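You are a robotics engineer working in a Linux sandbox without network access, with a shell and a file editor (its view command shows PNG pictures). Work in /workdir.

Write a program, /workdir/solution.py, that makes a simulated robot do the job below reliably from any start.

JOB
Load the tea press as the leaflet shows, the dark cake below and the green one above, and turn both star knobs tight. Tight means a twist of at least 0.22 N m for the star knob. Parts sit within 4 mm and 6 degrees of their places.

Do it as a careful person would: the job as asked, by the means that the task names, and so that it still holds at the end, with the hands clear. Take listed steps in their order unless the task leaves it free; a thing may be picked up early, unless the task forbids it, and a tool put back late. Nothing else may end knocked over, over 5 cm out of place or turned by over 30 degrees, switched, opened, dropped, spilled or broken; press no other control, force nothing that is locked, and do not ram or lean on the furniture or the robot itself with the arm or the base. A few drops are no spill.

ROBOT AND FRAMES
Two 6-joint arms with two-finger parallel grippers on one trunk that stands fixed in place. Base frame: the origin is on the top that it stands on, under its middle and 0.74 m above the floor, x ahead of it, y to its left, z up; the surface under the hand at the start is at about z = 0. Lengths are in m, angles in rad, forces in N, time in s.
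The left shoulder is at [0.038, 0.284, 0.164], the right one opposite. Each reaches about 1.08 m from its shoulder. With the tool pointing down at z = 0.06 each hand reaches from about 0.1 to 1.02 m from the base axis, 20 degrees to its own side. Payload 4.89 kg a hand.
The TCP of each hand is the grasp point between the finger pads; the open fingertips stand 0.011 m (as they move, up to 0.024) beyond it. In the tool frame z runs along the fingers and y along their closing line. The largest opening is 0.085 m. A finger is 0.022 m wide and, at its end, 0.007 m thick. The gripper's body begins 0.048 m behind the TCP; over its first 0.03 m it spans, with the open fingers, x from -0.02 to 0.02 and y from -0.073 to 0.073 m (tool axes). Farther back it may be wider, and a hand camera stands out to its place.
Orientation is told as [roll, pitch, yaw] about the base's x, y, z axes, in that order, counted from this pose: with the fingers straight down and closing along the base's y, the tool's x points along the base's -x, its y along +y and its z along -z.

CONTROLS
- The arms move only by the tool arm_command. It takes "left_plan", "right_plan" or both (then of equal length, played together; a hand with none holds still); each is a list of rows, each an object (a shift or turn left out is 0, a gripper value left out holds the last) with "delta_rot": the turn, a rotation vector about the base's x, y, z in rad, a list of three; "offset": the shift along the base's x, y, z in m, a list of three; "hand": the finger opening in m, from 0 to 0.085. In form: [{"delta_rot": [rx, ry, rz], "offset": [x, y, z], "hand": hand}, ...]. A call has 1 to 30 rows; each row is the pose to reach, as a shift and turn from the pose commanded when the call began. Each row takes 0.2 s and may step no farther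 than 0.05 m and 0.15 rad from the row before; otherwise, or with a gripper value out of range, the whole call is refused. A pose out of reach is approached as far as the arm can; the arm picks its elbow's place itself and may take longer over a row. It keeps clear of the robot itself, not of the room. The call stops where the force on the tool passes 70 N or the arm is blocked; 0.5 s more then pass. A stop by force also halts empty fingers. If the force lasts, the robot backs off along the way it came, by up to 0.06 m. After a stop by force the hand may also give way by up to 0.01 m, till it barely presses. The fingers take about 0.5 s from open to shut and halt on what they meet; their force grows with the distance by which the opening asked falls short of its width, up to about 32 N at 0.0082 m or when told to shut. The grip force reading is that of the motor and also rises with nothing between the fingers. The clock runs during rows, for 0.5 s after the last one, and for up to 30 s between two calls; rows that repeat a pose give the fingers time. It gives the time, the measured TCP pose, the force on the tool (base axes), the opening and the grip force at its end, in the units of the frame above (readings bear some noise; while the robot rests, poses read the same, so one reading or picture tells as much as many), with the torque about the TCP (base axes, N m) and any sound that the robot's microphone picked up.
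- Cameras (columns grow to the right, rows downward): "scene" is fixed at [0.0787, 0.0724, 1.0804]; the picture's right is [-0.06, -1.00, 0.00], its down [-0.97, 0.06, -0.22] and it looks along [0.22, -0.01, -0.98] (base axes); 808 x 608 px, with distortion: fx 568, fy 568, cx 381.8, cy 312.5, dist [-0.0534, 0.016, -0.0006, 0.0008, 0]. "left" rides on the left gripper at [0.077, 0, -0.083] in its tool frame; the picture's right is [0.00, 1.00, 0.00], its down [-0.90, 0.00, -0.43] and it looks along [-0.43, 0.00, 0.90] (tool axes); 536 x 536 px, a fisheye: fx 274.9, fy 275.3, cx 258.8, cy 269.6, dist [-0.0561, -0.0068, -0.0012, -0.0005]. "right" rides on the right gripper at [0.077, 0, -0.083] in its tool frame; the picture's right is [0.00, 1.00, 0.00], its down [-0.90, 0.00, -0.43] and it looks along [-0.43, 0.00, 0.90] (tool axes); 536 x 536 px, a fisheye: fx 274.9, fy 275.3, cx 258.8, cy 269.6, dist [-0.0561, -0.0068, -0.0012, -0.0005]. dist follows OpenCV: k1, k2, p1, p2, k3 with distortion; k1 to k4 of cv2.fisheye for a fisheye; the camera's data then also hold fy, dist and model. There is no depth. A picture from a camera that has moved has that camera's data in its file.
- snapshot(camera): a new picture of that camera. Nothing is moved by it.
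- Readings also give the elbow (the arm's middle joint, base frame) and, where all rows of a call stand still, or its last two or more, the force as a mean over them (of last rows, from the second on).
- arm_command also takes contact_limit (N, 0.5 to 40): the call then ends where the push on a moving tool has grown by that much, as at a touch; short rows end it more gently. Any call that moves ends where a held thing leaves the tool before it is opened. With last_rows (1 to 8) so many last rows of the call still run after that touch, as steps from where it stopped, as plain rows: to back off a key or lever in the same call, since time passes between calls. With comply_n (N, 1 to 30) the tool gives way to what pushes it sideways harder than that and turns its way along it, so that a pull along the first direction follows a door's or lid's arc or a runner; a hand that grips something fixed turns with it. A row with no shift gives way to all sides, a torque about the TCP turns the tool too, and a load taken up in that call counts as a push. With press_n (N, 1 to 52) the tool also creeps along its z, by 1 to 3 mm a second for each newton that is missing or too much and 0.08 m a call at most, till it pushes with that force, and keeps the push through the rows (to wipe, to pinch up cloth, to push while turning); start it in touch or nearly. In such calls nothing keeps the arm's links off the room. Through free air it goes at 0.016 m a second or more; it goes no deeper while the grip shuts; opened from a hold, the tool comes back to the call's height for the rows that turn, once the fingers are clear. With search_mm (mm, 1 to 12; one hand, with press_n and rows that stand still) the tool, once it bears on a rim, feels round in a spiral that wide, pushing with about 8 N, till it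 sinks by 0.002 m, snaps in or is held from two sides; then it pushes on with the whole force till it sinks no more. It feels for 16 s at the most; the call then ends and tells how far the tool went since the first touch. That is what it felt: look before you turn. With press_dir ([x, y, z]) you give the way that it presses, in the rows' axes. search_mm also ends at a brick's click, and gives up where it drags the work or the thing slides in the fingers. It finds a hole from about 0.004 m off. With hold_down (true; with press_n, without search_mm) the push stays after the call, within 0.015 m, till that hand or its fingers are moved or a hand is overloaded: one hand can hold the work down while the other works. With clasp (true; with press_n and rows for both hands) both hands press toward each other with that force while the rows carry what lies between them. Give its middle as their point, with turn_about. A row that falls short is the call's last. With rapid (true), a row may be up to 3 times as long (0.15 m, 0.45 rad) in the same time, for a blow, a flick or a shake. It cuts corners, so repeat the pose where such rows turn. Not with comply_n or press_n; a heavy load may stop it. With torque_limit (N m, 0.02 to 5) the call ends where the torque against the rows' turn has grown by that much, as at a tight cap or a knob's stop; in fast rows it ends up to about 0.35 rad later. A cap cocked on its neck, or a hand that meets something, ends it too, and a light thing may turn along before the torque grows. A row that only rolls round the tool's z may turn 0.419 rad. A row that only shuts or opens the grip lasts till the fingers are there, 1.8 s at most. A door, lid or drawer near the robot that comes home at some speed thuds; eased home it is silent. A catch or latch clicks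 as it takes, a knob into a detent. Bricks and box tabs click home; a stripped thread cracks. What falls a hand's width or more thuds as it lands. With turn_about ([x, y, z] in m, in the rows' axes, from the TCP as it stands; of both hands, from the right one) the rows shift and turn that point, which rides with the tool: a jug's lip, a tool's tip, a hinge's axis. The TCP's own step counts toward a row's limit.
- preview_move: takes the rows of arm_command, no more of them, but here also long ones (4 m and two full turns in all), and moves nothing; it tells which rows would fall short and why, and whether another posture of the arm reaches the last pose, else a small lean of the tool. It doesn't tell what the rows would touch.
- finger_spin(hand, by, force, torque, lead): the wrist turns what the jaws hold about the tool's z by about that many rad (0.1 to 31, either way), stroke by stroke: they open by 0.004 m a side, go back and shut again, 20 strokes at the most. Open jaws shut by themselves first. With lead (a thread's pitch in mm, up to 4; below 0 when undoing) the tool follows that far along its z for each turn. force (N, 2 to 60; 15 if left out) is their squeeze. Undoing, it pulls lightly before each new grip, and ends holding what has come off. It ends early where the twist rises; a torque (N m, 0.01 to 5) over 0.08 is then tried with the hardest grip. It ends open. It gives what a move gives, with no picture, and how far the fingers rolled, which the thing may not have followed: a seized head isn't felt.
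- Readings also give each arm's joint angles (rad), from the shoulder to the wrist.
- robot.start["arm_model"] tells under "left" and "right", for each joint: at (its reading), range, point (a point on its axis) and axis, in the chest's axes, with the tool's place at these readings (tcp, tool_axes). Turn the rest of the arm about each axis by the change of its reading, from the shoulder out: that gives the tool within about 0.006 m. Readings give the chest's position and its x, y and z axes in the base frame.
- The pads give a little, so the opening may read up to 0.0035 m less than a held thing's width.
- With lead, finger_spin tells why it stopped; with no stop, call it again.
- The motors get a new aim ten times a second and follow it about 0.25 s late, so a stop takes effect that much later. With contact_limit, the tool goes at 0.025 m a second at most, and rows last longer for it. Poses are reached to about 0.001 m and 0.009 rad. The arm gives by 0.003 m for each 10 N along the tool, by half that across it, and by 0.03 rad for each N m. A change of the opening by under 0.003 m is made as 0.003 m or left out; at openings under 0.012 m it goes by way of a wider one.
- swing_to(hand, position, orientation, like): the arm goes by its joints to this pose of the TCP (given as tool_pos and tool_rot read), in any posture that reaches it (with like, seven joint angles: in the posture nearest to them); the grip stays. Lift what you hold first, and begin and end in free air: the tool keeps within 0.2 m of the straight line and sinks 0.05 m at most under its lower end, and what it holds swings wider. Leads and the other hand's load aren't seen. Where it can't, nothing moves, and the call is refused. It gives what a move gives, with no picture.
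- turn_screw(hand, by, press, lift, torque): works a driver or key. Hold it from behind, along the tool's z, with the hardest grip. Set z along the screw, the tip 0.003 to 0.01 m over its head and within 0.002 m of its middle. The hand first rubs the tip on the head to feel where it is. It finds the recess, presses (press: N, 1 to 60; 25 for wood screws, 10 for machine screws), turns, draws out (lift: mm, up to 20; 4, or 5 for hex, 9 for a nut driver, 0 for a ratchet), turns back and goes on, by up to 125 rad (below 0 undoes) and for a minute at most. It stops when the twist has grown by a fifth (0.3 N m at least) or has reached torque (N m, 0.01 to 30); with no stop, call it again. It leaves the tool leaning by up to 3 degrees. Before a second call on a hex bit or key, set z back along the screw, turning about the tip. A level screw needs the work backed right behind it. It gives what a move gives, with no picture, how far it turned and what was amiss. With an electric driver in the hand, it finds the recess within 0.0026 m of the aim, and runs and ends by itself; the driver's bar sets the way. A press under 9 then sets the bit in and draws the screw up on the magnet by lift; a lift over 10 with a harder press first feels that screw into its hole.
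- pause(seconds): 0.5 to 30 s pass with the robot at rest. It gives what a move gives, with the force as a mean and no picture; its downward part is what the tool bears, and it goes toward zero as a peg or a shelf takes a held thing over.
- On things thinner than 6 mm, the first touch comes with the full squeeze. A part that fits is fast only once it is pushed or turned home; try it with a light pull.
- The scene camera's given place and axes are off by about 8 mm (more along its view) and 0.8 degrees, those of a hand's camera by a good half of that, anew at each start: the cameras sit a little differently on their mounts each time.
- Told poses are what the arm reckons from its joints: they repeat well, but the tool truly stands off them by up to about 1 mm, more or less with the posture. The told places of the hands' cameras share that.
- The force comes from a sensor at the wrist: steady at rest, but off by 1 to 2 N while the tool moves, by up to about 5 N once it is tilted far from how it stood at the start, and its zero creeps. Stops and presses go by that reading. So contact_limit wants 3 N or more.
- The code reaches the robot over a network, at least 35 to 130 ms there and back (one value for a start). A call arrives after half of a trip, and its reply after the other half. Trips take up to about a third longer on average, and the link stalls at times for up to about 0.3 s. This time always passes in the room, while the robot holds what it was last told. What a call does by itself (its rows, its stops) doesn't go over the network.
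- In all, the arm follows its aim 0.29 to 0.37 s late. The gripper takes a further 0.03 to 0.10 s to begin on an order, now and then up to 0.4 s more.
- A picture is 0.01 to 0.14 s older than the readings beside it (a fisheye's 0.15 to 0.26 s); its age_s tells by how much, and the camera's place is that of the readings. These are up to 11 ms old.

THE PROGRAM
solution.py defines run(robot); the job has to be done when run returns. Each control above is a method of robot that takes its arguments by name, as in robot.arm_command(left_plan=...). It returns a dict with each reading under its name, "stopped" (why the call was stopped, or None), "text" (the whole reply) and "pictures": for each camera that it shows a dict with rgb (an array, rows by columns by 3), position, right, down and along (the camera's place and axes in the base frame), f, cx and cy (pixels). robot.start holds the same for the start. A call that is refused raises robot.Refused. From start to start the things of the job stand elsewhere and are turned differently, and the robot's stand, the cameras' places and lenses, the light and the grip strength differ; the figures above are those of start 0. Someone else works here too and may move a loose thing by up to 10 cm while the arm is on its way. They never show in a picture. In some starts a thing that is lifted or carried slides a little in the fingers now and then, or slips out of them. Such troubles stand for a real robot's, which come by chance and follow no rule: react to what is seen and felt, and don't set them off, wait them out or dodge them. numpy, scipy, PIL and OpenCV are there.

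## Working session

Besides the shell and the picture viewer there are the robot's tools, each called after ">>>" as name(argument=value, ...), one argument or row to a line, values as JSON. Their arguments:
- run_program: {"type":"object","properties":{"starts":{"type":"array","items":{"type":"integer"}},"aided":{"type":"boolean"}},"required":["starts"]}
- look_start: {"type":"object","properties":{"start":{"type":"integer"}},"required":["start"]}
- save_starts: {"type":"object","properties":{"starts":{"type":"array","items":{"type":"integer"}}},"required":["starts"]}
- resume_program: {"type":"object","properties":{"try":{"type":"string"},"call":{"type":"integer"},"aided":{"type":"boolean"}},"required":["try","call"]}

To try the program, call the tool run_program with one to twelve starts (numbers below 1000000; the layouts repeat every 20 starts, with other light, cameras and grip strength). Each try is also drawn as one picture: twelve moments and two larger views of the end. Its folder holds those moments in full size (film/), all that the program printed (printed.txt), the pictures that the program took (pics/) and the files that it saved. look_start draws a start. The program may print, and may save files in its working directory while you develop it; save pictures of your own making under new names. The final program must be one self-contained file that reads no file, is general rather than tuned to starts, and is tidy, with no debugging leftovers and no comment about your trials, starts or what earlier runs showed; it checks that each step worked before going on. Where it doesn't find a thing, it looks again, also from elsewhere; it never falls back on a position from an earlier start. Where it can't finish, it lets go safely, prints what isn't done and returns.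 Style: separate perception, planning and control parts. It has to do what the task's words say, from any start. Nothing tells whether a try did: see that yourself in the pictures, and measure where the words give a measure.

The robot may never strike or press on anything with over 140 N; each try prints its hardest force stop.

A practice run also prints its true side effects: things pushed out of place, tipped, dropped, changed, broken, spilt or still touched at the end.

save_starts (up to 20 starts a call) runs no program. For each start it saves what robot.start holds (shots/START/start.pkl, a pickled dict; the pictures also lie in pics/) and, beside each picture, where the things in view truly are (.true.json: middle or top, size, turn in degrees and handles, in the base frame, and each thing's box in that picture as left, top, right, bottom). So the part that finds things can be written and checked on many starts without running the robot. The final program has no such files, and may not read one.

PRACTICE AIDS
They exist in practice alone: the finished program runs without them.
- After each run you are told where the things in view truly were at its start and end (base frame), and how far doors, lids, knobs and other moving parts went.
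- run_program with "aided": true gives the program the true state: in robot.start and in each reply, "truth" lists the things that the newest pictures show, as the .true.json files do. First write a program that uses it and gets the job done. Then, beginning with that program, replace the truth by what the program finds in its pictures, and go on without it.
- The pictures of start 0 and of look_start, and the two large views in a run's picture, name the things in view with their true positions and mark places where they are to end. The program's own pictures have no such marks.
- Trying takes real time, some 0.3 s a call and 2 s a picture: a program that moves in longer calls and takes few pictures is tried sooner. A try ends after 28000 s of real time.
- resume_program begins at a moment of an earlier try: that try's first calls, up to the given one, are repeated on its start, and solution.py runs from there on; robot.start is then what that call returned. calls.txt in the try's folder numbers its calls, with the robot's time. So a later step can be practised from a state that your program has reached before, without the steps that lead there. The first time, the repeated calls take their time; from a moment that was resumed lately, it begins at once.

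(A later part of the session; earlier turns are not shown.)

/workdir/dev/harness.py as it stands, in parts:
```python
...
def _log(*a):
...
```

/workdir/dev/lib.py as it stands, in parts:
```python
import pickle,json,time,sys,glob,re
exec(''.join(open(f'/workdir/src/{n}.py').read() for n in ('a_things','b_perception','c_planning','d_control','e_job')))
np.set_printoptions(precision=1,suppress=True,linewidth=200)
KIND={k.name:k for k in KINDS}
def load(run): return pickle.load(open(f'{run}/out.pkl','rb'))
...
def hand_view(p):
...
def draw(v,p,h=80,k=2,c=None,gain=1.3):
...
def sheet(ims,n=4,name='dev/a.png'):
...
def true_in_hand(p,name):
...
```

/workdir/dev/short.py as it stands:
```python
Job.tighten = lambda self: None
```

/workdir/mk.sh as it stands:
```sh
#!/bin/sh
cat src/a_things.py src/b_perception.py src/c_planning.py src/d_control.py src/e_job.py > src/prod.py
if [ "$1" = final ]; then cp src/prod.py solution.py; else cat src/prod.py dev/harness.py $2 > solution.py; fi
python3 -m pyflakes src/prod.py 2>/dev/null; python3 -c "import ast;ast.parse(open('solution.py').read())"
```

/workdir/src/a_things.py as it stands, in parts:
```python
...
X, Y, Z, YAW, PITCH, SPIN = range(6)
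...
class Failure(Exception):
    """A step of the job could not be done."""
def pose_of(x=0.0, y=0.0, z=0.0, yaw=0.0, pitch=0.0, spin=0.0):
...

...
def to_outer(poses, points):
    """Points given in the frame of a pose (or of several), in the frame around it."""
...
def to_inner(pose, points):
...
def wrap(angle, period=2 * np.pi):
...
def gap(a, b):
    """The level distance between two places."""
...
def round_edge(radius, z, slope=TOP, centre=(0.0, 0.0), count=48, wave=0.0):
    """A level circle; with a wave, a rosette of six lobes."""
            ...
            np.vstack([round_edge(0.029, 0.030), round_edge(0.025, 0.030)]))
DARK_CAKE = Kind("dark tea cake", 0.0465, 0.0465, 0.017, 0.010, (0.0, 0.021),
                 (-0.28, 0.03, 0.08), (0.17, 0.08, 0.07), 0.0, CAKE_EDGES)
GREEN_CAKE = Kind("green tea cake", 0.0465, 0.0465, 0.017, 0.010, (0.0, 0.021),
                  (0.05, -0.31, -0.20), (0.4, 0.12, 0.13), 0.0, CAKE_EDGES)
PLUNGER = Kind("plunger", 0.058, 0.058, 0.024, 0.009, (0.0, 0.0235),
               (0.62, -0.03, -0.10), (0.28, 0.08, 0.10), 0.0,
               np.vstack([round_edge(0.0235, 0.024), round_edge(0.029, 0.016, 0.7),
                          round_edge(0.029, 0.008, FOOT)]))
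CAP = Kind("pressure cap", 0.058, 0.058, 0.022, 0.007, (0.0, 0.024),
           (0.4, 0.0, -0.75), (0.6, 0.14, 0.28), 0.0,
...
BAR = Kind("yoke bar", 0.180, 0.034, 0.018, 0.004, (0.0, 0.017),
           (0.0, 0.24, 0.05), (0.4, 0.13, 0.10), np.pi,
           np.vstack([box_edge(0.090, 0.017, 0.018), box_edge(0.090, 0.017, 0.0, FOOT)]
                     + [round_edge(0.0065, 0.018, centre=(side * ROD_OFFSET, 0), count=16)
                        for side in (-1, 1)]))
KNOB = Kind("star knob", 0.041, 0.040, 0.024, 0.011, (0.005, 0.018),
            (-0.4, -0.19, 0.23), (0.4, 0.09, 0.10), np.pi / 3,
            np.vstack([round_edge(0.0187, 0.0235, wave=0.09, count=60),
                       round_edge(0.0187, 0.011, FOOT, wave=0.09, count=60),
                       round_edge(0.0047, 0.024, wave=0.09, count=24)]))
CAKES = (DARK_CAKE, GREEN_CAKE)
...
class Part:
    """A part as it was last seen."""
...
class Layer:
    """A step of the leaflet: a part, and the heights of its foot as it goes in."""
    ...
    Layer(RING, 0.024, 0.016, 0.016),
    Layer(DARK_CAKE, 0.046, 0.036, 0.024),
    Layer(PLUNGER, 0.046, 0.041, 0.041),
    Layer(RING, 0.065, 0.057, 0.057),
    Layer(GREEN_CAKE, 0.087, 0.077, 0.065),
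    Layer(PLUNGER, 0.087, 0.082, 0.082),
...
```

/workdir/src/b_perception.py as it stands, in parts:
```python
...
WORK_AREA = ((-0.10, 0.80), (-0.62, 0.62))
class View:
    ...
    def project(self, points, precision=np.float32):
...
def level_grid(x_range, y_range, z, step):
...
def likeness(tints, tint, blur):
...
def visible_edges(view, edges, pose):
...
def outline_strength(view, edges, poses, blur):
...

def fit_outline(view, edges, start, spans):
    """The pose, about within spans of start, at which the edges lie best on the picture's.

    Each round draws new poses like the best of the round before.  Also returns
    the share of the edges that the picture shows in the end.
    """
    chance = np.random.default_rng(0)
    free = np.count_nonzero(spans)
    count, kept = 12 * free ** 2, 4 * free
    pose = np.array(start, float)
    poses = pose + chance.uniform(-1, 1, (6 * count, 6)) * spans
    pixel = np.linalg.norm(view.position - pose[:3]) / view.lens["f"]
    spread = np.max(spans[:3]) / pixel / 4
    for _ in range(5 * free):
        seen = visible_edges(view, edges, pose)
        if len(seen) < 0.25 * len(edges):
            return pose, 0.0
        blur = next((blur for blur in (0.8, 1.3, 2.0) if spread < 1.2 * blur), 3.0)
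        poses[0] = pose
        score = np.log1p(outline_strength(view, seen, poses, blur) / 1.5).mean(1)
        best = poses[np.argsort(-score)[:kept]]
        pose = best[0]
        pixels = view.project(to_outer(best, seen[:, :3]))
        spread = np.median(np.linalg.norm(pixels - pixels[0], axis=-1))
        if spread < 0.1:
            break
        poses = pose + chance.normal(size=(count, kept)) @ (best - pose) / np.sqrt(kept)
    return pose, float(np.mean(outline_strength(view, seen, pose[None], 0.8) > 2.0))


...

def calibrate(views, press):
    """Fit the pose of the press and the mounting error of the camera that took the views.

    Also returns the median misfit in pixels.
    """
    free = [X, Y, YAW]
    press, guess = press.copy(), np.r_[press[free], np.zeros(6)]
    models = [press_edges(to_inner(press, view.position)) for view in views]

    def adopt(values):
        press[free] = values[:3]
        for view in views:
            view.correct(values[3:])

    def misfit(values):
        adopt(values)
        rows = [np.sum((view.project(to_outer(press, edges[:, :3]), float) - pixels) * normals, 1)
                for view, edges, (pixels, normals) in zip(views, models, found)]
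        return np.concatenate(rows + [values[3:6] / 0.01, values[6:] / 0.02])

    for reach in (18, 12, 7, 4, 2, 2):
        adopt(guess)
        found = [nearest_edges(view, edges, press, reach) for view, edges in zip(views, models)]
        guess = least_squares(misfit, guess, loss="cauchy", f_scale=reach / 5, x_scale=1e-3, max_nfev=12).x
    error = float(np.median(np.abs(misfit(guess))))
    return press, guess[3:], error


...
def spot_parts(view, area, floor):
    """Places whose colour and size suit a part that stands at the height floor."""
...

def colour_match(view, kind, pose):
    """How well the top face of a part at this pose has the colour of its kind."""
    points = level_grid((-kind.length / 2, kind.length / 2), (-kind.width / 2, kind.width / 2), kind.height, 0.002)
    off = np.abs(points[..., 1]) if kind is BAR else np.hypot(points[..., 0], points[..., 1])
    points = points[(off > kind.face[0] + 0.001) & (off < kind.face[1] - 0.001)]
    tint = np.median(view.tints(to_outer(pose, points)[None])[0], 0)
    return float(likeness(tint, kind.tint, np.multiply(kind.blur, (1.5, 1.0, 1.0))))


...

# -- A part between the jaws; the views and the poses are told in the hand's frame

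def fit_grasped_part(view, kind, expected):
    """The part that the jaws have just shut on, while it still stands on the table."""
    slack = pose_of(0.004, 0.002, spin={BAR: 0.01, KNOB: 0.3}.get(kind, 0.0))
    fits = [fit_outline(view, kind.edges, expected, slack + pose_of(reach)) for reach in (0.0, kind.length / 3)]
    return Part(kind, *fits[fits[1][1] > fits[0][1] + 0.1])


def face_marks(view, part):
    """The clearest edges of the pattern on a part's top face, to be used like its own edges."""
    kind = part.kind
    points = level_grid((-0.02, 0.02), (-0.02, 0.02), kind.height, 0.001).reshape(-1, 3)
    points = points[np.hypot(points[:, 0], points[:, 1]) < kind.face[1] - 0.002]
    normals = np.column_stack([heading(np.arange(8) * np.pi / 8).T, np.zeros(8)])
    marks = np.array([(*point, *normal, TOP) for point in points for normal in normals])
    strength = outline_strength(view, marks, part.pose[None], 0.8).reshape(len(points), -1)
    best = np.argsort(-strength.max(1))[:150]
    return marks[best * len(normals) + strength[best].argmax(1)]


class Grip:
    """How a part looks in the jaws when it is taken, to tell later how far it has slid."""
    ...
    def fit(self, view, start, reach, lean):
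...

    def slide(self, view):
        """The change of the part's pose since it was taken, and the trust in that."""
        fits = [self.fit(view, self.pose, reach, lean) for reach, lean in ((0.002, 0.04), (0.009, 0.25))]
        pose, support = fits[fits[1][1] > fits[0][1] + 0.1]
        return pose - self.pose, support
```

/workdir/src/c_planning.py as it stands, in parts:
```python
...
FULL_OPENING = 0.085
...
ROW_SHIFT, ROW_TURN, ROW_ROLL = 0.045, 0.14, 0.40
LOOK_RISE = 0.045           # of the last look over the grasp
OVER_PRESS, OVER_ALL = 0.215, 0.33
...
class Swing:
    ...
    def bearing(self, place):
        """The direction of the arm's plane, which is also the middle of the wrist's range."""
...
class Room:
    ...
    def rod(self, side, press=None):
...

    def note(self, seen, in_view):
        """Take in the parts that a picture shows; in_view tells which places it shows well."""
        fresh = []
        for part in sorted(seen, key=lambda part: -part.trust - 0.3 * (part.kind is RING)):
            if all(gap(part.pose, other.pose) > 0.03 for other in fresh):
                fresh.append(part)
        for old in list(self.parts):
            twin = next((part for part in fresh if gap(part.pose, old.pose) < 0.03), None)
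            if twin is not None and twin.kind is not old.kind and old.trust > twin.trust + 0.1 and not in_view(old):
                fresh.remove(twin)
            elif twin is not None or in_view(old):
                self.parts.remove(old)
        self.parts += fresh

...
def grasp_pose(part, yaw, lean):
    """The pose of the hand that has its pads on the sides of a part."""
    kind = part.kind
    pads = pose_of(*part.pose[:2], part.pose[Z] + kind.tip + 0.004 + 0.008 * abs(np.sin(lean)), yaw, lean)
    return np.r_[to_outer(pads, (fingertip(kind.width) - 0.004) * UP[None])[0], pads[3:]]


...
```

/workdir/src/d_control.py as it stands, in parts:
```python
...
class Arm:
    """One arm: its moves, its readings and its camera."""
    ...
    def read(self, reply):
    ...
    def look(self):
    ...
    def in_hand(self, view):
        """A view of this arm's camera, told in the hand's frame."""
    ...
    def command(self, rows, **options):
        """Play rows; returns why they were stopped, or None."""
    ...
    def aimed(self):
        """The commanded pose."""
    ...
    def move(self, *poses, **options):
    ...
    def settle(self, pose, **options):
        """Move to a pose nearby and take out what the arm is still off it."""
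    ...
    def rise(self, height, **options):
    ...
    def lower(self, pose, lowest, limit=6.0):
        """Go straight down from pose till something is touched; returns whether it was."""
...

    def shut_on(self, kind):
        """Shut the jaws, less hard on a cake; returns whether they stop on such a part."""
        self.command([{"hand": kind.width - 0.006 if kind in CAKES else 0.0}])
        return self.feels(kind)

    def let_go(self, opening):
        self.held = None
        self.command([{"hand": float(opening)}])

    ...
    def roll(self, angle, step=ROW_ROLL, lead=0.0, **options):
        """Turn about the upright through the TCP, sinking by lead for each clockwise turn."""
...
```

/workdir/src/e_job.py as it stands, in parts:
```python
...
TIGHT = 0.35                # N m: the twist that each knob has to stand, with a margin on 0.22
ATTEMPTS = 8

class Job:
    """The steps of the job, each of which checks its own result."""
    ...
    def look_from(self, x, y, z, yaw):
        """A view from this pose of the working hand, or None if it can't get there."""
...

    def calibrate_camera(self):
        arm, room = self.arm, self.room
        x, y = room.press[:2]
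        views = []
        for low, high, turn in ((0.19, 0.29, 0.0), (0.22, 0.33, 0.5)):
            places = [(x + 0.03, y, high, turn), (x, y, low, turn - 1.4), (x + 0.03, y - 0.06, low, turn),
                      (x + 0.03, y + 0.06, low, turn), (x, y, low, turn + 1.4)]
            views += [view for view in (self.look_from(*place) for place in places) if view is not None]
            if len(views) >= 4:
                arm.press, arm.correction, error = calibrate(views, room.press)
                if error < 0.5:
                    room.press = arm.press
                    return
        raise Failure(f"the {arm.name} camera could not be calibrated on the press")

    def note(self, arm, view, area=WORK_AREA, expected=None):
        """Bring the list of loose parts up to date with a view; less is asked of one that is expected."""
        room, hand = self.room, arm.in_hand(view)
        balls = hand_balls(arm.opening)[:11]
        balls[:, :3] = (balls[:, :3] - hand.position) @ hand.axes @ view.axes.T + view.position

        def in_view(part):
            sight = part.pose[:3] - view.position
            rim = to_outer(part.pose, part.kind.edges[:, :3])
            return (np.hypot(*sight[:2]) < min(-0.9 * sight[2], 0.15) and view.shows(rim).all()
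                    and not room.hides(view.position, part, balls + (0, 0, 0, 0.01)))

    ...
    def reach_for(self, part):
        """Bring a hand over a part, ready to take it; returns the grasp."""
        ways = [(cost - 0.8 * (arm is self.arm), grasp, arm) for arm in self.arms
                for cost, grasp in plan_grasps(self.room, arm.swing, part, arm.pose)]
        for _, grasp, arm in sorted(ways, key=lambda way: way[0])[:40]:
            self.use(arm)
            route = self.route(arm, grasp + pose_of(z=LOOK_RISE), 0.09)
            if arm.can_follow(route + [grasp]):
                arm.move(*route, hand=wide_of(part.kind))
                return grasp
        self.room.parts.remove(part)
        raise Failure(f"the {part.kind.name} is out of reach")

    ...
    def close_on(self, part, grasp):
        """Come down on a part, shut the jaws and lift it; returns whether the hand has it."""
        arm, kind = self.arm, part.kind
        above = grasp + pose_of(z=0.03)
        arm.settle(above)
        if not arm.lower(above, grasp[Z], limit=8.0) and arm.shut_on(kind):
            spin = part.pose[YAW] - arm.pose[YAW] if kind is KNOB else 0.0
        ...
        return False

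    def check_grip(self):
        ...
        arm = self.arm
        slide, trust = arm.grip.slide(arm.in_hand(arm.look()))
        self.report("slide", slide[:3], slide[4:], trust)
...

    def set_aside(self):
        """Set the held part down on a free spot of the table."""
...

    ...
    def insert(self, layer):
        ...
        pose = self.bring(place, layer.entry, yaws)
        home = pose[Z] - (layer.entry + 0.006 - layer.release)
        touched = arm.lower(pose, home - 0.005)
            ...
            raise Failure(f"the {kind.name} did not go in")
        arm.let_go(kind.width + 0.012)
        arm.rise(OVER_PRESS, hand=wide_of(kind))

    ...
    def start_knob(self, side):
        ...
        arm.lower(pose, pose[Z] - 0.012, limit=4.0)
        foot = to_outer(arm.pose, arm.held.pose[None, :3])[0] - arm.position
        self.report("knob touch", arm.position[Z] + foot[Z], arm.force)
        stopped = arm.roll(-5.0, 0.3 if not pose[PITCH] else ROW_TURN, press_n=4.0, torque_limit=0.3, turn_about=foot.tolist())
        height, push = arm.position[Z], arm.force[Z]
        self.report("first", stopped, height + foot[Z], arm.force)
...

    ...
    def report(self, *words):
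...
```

```bash
cd /workdir; cat > dev/ed.py <<'E'
def sub(f,a,b):
    s=open(f).read(); assert s.count(a)==1,(f,a,s.count(a)); open(f,'w').write(s.replace(a,b))
def between(f,a,b,new):
    s=open(f).read(); assert s.count(a)==1,(f,a,s.count(a)); i=s.index(a); j=s.index(b,i+1) if b else len(s); open(f,'w').write(s[:i]+new+s[j:])
A,B,C,D,J=(f'/workdir/src/{n}.py' for n in ('a_things','b_perception','c_planning','d_control','e_job'))
E
python3 - <<'E'
exec(open('/workdir/dev/ed.py').read())
sub(A,'"dark tea cake", 0.0465, 0.0465, 0.017, 0.010, (0.0, 0.021),\n                 (-0.28, 0.03, 0.08), (0.17, 0.08, 0.07)','"dark tea cake", 0.0465, 0.0465, 0.017, 0.006, (0.0, 0.021),\n                 (-0.25, 0.03, 0.08), (0.17, 0.08, 0.07)')
sub(A,'"green tea cake", 0.0465, 0.0465, 0.017, 0.010','"green tea cake", 0.0465, 0.0465, 0.017, 0.006')
sub(A,'0.024, 0.009, (0.0, 0.0235)','0.024, 0.0075, (0.0, 0.0235)')
sub(A,'0.022, 0.007, (0.0, 0.024)','0.022, 0.004, (0.0, 0.024)')
sub(A,'0.024, 0.011, (0.005, 0.018)','0.024, 0.006, (0.005, 0.018)')
sub(A,'Layer(DARK_CAKE, 0.046, 0.036, 0.024)','Layer(DARK_CAKE, 0.046, 0.040, 0.024)')
sub(A,'Layer(GREEN_CAKE, 0.087, 0.077, 0.065)','Layer(GREEN_CAKE, 0.087, 0.081, 0.065)')
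between(B,'def colour_match','# -- A part between','''def colour_match(view, kind, pose, shade=0.0):
    """How well the top face of a part at this pose has the colour of its kind."""
    points = level_grid((-kind.length / 2, kind.length / 2), (-kind.width / 2, kind.width / 2), kind.height, 0.002)
    off = np.abs(points[..., 1]) if kind is BAR else np.hypot(points[..., 0], points[..., 1])
    points = points[(off > kind.face[0] + 0.001) & (off < kind.face[1] - 0.001)]
    tint = np.median(view.tints(to_outer(pose, points)[None])[0], 0) - (shade, 0, 0)
    return float(likeness(tint, kind.tint, np.multiply(kind.blur, (1.5, 1.0, 1.0))))


def table_round(view, kind, pose):
    """The share of bare table round a part, and the log brightness of that."""
    points = round_edge(kind.width / 2 + 0.02, 0.0)[:, :3]
    points[:, X] += np.sign(points[:, X]) * (kind.length - kind.width) / 2
    tints = view.tints(to_outer(pose, points)[None])[0]
    bare = likeness(tints, (0, 0, 0), (1.0, 0.1, 0.1)) > 0.4
    return bare.mean(), np.median(tints[bare, 0]) if bare.any() else 0.0


def fit_part(view, kind, start, reach):
    """The part of this kind that stands upright within reach of start, with the trust in it."""
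    turn = {BAR: 0.1, KNOB: np.pi / 6}.get(kind, 0.0)
    pose, support = fit_outline(view, kind.edges, start, pose_of(reach, reach, yaw=turn))
    bare, shade = (1.0, 0.0) if pose[Z] else table_round(view, kind, pose)
    return Part(kind, pose, support * colour_match(view, kind, pose, shade) ** 0.3 * min(1.0, bare / 0.5))


def find_parts(view, area=WORK_AREA, floor=0.0):
    """All that looks like a part, the most trusted first."""
    parts = [fit_part(view, kind, pose, 0.012) for kind, pose in spot_parts(view, area, floor)]
    return sorted(parts, key=lambda part: -part.trust)


''')
between(B,'    def slide(self, view)',None,'''    def slide(self, view):
        """The change of the part's pose since it was taken: straight down, unless the picture says otherwise."""
        straight, support = fit_outline(view, self.edges, self.pose - pose_of(z=0.004), pose_of(0, 0.0005, 0.006))
        free, other = self.fit(view, straight, 0.008, 0.25)
        return (free if other > support + 0.2 else straight) - self.pose
''')
sub(C,'LOOK_RISE = 0.045           # of the last look over the grasp','LOOK_RISE, LIFT = 0.085, 0.045     # over the grasp: of the last look, and of a part just taken')
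sub(C,'''    pads = pose_of(*part.pose[:2], part.pose[Z] + kind.tip + 0.004 + 0.008 * abs(np.sin(lean)), yaw, lean)
''','''    tip = 0.002 + 0.011 * abs(np.sin(lean)) if lean else kind.tip
    pads = pose_of(*part.pose[:2], part.pose[Z] + tip + 0.004, yaw, lean)
''')
sub(D,'self.command([{"hand": float(opening)}])','self.command([{"hand": float(min(opening, FULL_OPENING))}])')
sub(D,'''    def shut_on(self''','''    def feel_for_hole(self):
        """Press the held part lightly on the rim that it bears on, and circle till it sinks in."""
        self.command([{}] * 2, press_n=8.0, search_mm=4.0)

    def shut_on(self''')
between(J,'    def calibrate_camera','    def note','''    def calibrate_camera(self):
        """Look at the empty press from afar, then from close by, and fit the camera's mounting to it."""
        arm, room = self.arm, self.room

        def views_from(places):
            views = [self.look_from(room.press[X] + x, room.press[Y] + y, z, yaw) for x, y, z, yaw in places]
            return [view for view in views if view is not None]

        views = []
        for low, high, turn in ((0.19, 0.29, 0.0), (0.22, 0.33, 0.5)):
            views += views_from([(0.03, 0, high, turn), (0.03, -0.06, low, turn), (0.03, 0.06, low, turn),
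                                 (0, 0, low, turn - 1.4), (0, 0, low, turn + 1.4)])
            if len(views) >= 4:
                arm.press, arm.correction, error = calibrate(views, room.press, arm.correction)
                if error < 0.5:
                    break
        else:
            raise Failure(f"the {arm.name} camera could not be calibrated on the press")
        room.press = arm.press
        yaws = wrap(room.press[YAW] + np.pi / 4, np.pi / 2) + np.arange(-2, 3) * np.pi / 2
        yaws = sorted(yaws, key=lambda yaw: abs(yaw - arm.swing.bearing(room.press)))[:3]
        views += views_from([(0, 0, 0.075, yaw) for yaw in sorted(yaws, reverse=True)])
        arm.press, arm.correction, error = calibrate(views, room.press, arm.correction)
        self.report("calibrated", len(views), arm.press[:2] - room.press[:2], arm.correction, error)

''')
sub(B,'def calibrate(views, press):','def calibrate(views, press, correction):')
sub(B,'np.r_[press[free], np.zeros(6)]','np.r_[press[free], correction]')
sub(J,'''        above = grasp + pose_of(z=0.03)
        arm.settle(above)
''','''        above = grasp + pose_of(z=0.03)
        arm.settle(above, shift=0.02)
''')
sub(J,'''                self.room.parts.remove(part)
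                arm.rise(grasp[Z] + LOOK_RISE)''','''                self.room.parts.remove(part)
                arm.rise(grasp[Z] + LIFT)''')
between(J,'        slide, trust = arm.grip','    def set_aside','''        slide = arm.grip.slide(arm.in_hand(arm.look()))
        self.report("slide", slide[:3], slide[4:])
        arm.held.pose[Z] += slide[Z]
        if abs(slide[X]) > 0.0015 or abs(slide[PITCH]) > 0.06:
            raise Failure(f"the {arm.held.kind.name} turned in the jaws")

''')
between(J,'        home = pose[Z]','        arm.let_go(kind.width','''        entry = pose[Z] - 0.006
        home = entry - (layer.entry - layer.release) + (arm.held.pose[Z] - arm.grip.pose[Z] if kind in CAKES else 0)
        touched = arm.lower(pose, home - 0.005)
        self.report("lower", kind.name, touched, arm.position[Z] - home, arm.force)
        if arm.position[Z] > entry - 0.002:
            arm.feel_for_hole()
            self.report("NOTE felt", arm.position - pose[:3], arm.position[Z] - home, arm.force)
            arm.lower(arm.aimed(), home - 0.005)
            self.report("NOTE lower", kind.name, touched, arm.position[Z] - home, arm.force)
        if arm.position[Z] > entry - 0.002:
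            arm.rise(pose[Z] + 0.015)
            raise Failure(f"the {kind.name} did not go in")
''')
between(J,'        foot = to_outer(arm.pose','        height, push','''        foot = arm.axes @ arm.held.pose[:3]
        self.report("knob touch", arm.position[Z] + foot[Z], arm.force)
        stopped = arm.roll(-5.0, 0.3, press_n=4.0, torque_limit=0.3, turn_about=[foot[X], foot[Y], 0.0])
''')
sub(J,'height, push = arm.position[Z], arm.force[Z]','height = arm.position[Z]')
sub(J,'ATTEMPTS = 8','ATTEMPTS = 5')
E
cat >> dev/short.py <<'E'
_c = Job.__init__
def _init(self, r):
    _c(self, r)
Job.__init__ = _init
E
python3 - <<'E'
exec(open('/workdir/dev/lib.py').read())
for run in sorted(glob.glob('runs/020_*')):
    g=None
    for p in load(run)['pics']:
        if p['who'][0] not in('close_on','check_grip') : continue
        if p['who'][0]=='close_on': ref=p; continue
        kind=KIND[p['held'][0]]; v=hand_view(ref); s=fit_grasped_part(v,kind,p['held'][1]); g=Grip(v,s)
        d=g.slide(hand_view(p)); a,b=true_in_hand(ref,kind.name),true_in_hand(p,kind.name)
        if a is None or b is None: continue
        t=(b[0]-a[0])*1e3
        if d[0] or abs(d[2])>0.001 or abs(t[2])>1.2: print(run[-7:],kind.name[:8],d[:3]*1e3,np.degrees(d[4]).round(1),'true',t)
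E
```

```text
_start0 plunger [ 0.  -0.1 -7.6] 0.0 true [-0.2 -0.1  0.3]
_start1 plunger [ 0.  -0.7 -4.1] 0.0 true [-0.4  0.2  0. ]
start10 mould ri [ 0.  -0.4 -1.3] 0.0 true [-0.   0.7  0.4]
start12 plunger [ 3.1 -0.2 -1.5] -10.0 true [0.4 0.8 0.6]
start12 pressure [ 0.  -0.2 -2. ] 0.0 true [ 0.4  0.1 -2.6]
start12 star kno [ 0.   0.1 -1.1] 0.0 true [ 0.3 -0.6 -1.3]
start12 star kno [ 0.  -0.2 -3. ] 0.0 true [-0.2  0.3 -2.2]
start13 plunger [ 0.   0.  -4.9] 0.0 true [-0.  -1.1 -4. ]
start13 yoke bar [ 0.  -0.2 -1.5] 0.0 true [-0.6 -0.  -1.4]
start13 star kno [ 0.   0.2 -1.9] 0.0 true [-0.4 -1.  -2.8]
_start6 yoke bar [ 0.   0.3 -2.1] 0.0 true [ 0.4 -0.6 -2. ]
_start6 star kno [ 0. -0. -2.] 0.0 true [ 1.2  0.8 -2.3]
_start7 plunger [ 2.4 -0.1 -0.9] -9.8 true [0.4 0.3 0.2]
_start8 star kno [ 0.  -0.  -5.7] 0.0 true [ 0.3 -0.3 -5.2]
_start9 mould ri [ 0.  -0.2 -3.8] 0.0 true [-0.  -0.3 -3.5]
_start9 plunger [ 0.  -0.2 -6.7] 0.0 true [-0.   0.4  0.5]
```

```bash
cd /workdir; python3 - <<'E'
exec(open('/workdir/dev/lib.py').read())
ims=[]
for run in ('runs/020_start0','runs/020_start1','runs/020_start12','runs/020_start9'):
    for p in load(run)['pics']:
        if p['who'][0] not in('close_on','check_grip') or p['held'][0]!='plunger': continue
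        if p['who'][0]=='close_on': ref=p; continue
        kind=KIND[p['held'][0]]; v=hand_view(ref); s=fit_grasped_part(v,kind,p['held'][1]); g=Grip(v,s); w=hand_view(p)
        d=g.slide(w)
        if d[0] or abs(d[2])>0.001:
            c=v.project(to_outer(g.pose,np.array([[0,0,.012]])))[0].astype(int)
            ims+=[draw(v,Part(kind,g.pose),c=c),draw(w,Part(kind,g.pose),c=c)]
            P=g.pose+np.outer(np.arange(1,-9,-.5)*1e-3,pose_of(z=1))
            print((np.log1p(outline_strength(w,visible_edges(w,kind.edges,g.pose),P,0.8)/1.5).mean(1)*100).astype(int),(g.pose-p['held'][1])[:3]*1e3,np.degrees(g.pose[4]).round(1))
sheet(ims)
E
```

```text
Traceback (most recent call last):
  File "<stdin>", line 5, in <module>
TypeError: 'NoneType' object is not subscriptable
```

View /workdir/dev/a.png

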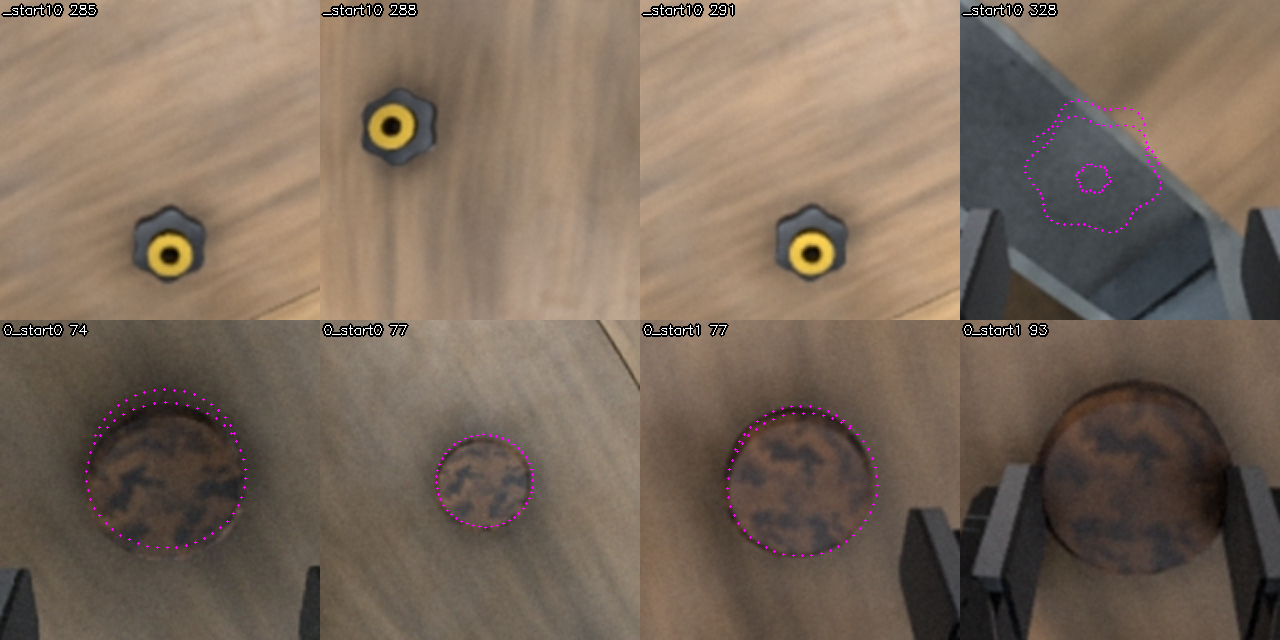

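```bash
cd /workdir; python3 - <<'E'
exec(open('/workdir/dev/lib.py').read())
ims=[]
for run in ('runs/020_start0','runs/020_start1','runs/020_start12','runs/020_start9'):
    for p in load(run)['pics']:
        if p['who'][0] not in('close_on','check_grip') or p['tag']!='plunger': continue
        if p['who'][0]=='close_on': ref=p; continue
        kind=KIND[p['held'][0]]; v=hand_view(ref); s=fit_grasped_part(v,kind,p['held'][1]); g=Grip(v,s); w=hand_view(p)
        d=g.slide(w)
        if d[0] or abs(d[2])>0.001:
            c=v.project(to_outer(g.pose,np.array([[0,0,.012]])))[0].astype(int)
            ims+=[draw(v,Part(kind,g.pose),c=c),draw(w,Part(kind,g.pose),c=c)]
            P=g.pose+np.outer(np.arange(1,-9,-.5)*1e-3,pose_of(z=1))
            print((np.log1p(outline_strength(w,visible_edges(w,kind.edges,g.pose),P,0.8)/1.5).mean(1)*100).astype(int),(g.pose-p['held'][1])[:3]*1e3,np.degrees(g.pose[4]).round(1))
sheet(ims)
E
```

```text
[137 149 158 156 144 125 113  99  93  89  85  88  96 100 109 116 118 119 118 114] [ 0.4  0.7 -0.1] -2.3
[123 138 146 139 127 114  97  85  77  77  78  82  90  97 101 105 103  97  87  80] [ 1.3 -0.2 -0.6] -2.3
[151 154 149 140 123 106  95  93  94  97 105 113 121 126 126 125 122 117 109  99] [ 0.4 -0.6  0.5] -2.5
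[164 168 164 154 137 115 101  90  88  92 100 112 123 131 131 131 130 123 113 105] [ 1.4  0.1 -0.3] -2.9
```

View /workdir/dev/a.png

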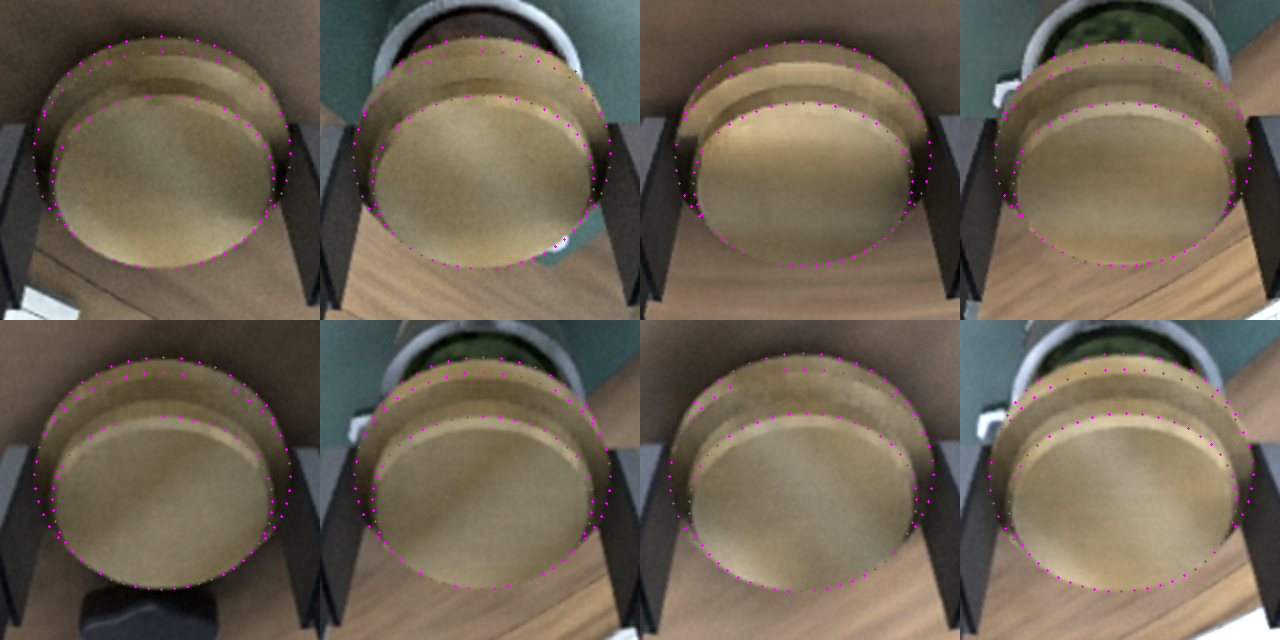

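```bash
cd /workdir; python3 - <<'E'
exec(open('/workdir/dev/ed.py').read())
sub(A,'round_edge(0.0235, 0.024), round_edge(0.029, 0.016, 0.7)','round_edge(0.0235, 0.0222), round_edge(0.029, 0.016, 0.7)')
sub(B,'''def fit_outline(view''','''def outline_score(view, edges, poses, blur=0.8):
    return np.log1p(outline_strength(view, edges, poses, blur) / 1.5).mean(1)


def scan_outline(view, edges, start, axis, shifts):
    """The best of the poses that lie off start along one axis."""
    poses = start + np.outer(shifts, np.eye(6)[axis])
    return poses[outline_score(view, visible_edges(view, edges, start), poses, 1.0).argmax()]


def fit_outline(view''')
sub(B,'score = np.log1p(outline_strength(view, seen, poses, blur) / 1.5).mean(1)','score = outline_score(view, seen, poses, blur)')
between(B,'def fit_grasped_part','def face_marks','''def fit_grasped_part(view, kind, expected):
    """The part that the jaws have just shut on, while it still stands on the table."""
    slack = pose_of(0.002, 0.0015, spin={BAR: 0.01, KNOB: 0.3}.get(kind, 0.0))
    near, support = fit_outline(view, kind.edges, expected, slack)
    start = scan_outline(view, kind.edges, near, X, np.arange(-kind.length / 3, kind.length / 3, 0.0004))
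    far, other = fit_outline(view, kind.edges, start, slack)
    return Part(kind, far, other) if other > support + 0.05 else Part(kind, near, support)


''')
between(B,'        straight, support = fit_outline',None,'''        straight = scan_outline(view, self.edges, self.pose, Z, np.arange(-0.012, 0.002, 0.0002))
        poses = np.array([straight, self.fit(view, straight, 0.008, 0.25)[0]])
        scores = outline_score(view, visible_edges(view, self.edges, straight), poses) * (1.2, 1.0)
        return poses[scores.argmax()] - self.pose
''')
E
python3 - <<'E'
exec(open('/workdir/dev/lib.py').read())
import collections
R=collections.defaultdict(list)
for run in sorted(glob.glob('runs/020_*')):
    g=None
    for p in load(run)['pics']:
        if p['who'][0] not in('close_on','check_grip') : continue
        if p['who'][0]=='close_on': ref=p; continue
        kind=KIND[p['held'][0]]; v=hand_view(ref); s=fit_grasped_part(v,kind,p['held'][1]); g=Grip(v,s)
        d=g.slide(hand_view(p)); a,b=true_in_hand(ref,kind.name),true_in_hand(p,kind.name)
        if a is None or b is None: continue
        t=(b[0]-a[0])*1e3; R[kind.name].append([(s.pose[0]-a[0][0])*1e3,s.pose[1]*1e3,np.degrees(g.pose[4]),s.trust])
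        if d[0] or abs(d[2]*1e3-t[2])>1.4: print(run[-7:],kind.name[:8],d[:3]*1e3,np.degrees(d[4]).round(1),'true',t)
np.set_printoptions(precision=2)
for k in R: a=np.array(R[k]); print(k,a.mean(0),a.std(0),a[:,3].min())
E
./mk.sh dev dev/short.py
```

```text
_start1 plunger [  8.1  -0.5 -27.9] -40.9 true [-0.4  0.4 -0.1]
mould ring [ 0.63  0.02 -0.99  0.95] [0.8  0.62 0.42 0.04] 0.8020833333333334
dark tea cake [ 0.38  0.14 -0.61  0.73] [0.68 0.57 0.28 0.1 ] 0.582089552238806
plunger [ 0.57 -0.04 -1.99  0.73] [1.04 0.65 0.36 0.07] 0.5979381443298969
green tea cake [ 0.19 -0.27 -0.86  0.71] [0.88 0.6  0.33 0.12] 0.47761194029850745
pressure cap [ 1.16  0.   -0.05  0.85] [1.03 0.71 0.3  0.09] 0.5555555555555556
yoke bar [ 1.13 -0.07 -1.55  0.86] [0.75 0.86 0.6  0.07] 0.7159090909090909
star knob [0.91 0.23 0.28 0.78] [1.09 0.67 0.99 0.08] 0.6090909090909091
```

```bash
cd /workdir; python3 - <<'E'
exec(open('/workdir/dev/ed.py').read())
sub(B,'''/ np.sqrt(kept)
''','''/ np.sqrt(kept)
        poses = poses.clip(start - 1.5 * spans, start + 1.5 * spans)
''')
E
cat > dev/drop.py <<'E'
# deliberate drops, for practice only
Job.tighten = lambda self: None
class _Stop(Exception): pass
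_D = dict(armed=False, dropped=None, done=set(), rng=None, p=0.3)
_bring = Job.bring
def _bring2(self, place, entry, yaws):
    if _D['rng'] is None: _D['rng'] = np.random.default_rng(int(self.robot.start['left_tool_pos'][0] * 1e4) + 1)
    key = (self.arm.held.kind.name, round(entry, 3), len(self.knob_feet))
    _D['armed'] = key not in _D['done'] and _D['rng'].random() < (1 if self.arm.held.kind is KNOB else _D['p'])
    _D['done'].add(key)
    return _bring(self, place, entry, yaws)
Job.bring = _bring2
_command = Arm.command
def _command2(self, rows, **o):
    if _D['armed'] and self.held is not None and len(rows) > 4:
        _D['armed'] = False
        n = len(rows) - 2
        k = int(_D['rng'].integers(max(0, n - 5), n) if _D['rng'].random() < 0.7 else _D['rng'].integers(0, n))
        rows = rows[:k + 1]; rows[k]['hand'] = min(0.085, self.held.kind.width + 0.02)
        _D['dropped'] = self.held.kind, self.aim[0] + rows[k]['offset']
    return _command(self, rows, **o)
Arm.command = _command2
_free = Job.free_hand
def _free2(self):
    _free(self)
    if _D['dropped'] is None: return
    (kind, at), _D['dropped'] = _D['dropped'], None
    arm = self.arm
    arm.rise(0.23); self.robot.pause(seconds=2.0); arm.move(arm.aimed())
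    known = [p.pose for p in self.room.parts if p.kind is kind]
    def mine():
        T = [t for t in _S['truth'] if t['name'] == kind.name and all(gap(t['centre'], k) > 0.01 for k in known)
             and not (gap(t['centre'], self.room.press) < 0.006 and t['centre'][2] < self.room.stack_top - 0.003 and t['tilt'] < 3)
             and not (kind is KNOB and len(self.knob_feet) and gap(t['centre'], self.room.rod(-1)) < 0.003)]
        return min(T, key=lambda t: gap(t['centre'], at), default=None)
    t = mine()
    rel = lambda p: to_inner(self.room.press, np.array(p, float)).round(3)
    _log('NOTE drop', kind.name, 'from', rel(at), 'to', t and rel(t['centre']), t and t['tilt'])
    odd = t is None or t['tilt'] > 3 or (t['centre'][2] > kind.height / 2 + 0.003 and gap(t['centre'], self.room.press) > 0.004)
    if odd and _D.get('stop', True):
        c = np.array(t['centre'] if t else at)
        _S['tag'] = 'odd ' + kind.name
        for turn in (0, 1.57, -1.57, 2.7):
            yaw = arm.swing.bearing(c) + turn
            self.look_from(c[0], c[1], 0.215, yaw)
        raise _Stop()
Job.free_hand = _free2
E
./mk.sh dev dev/drop.py
```

```text
(no output)
```

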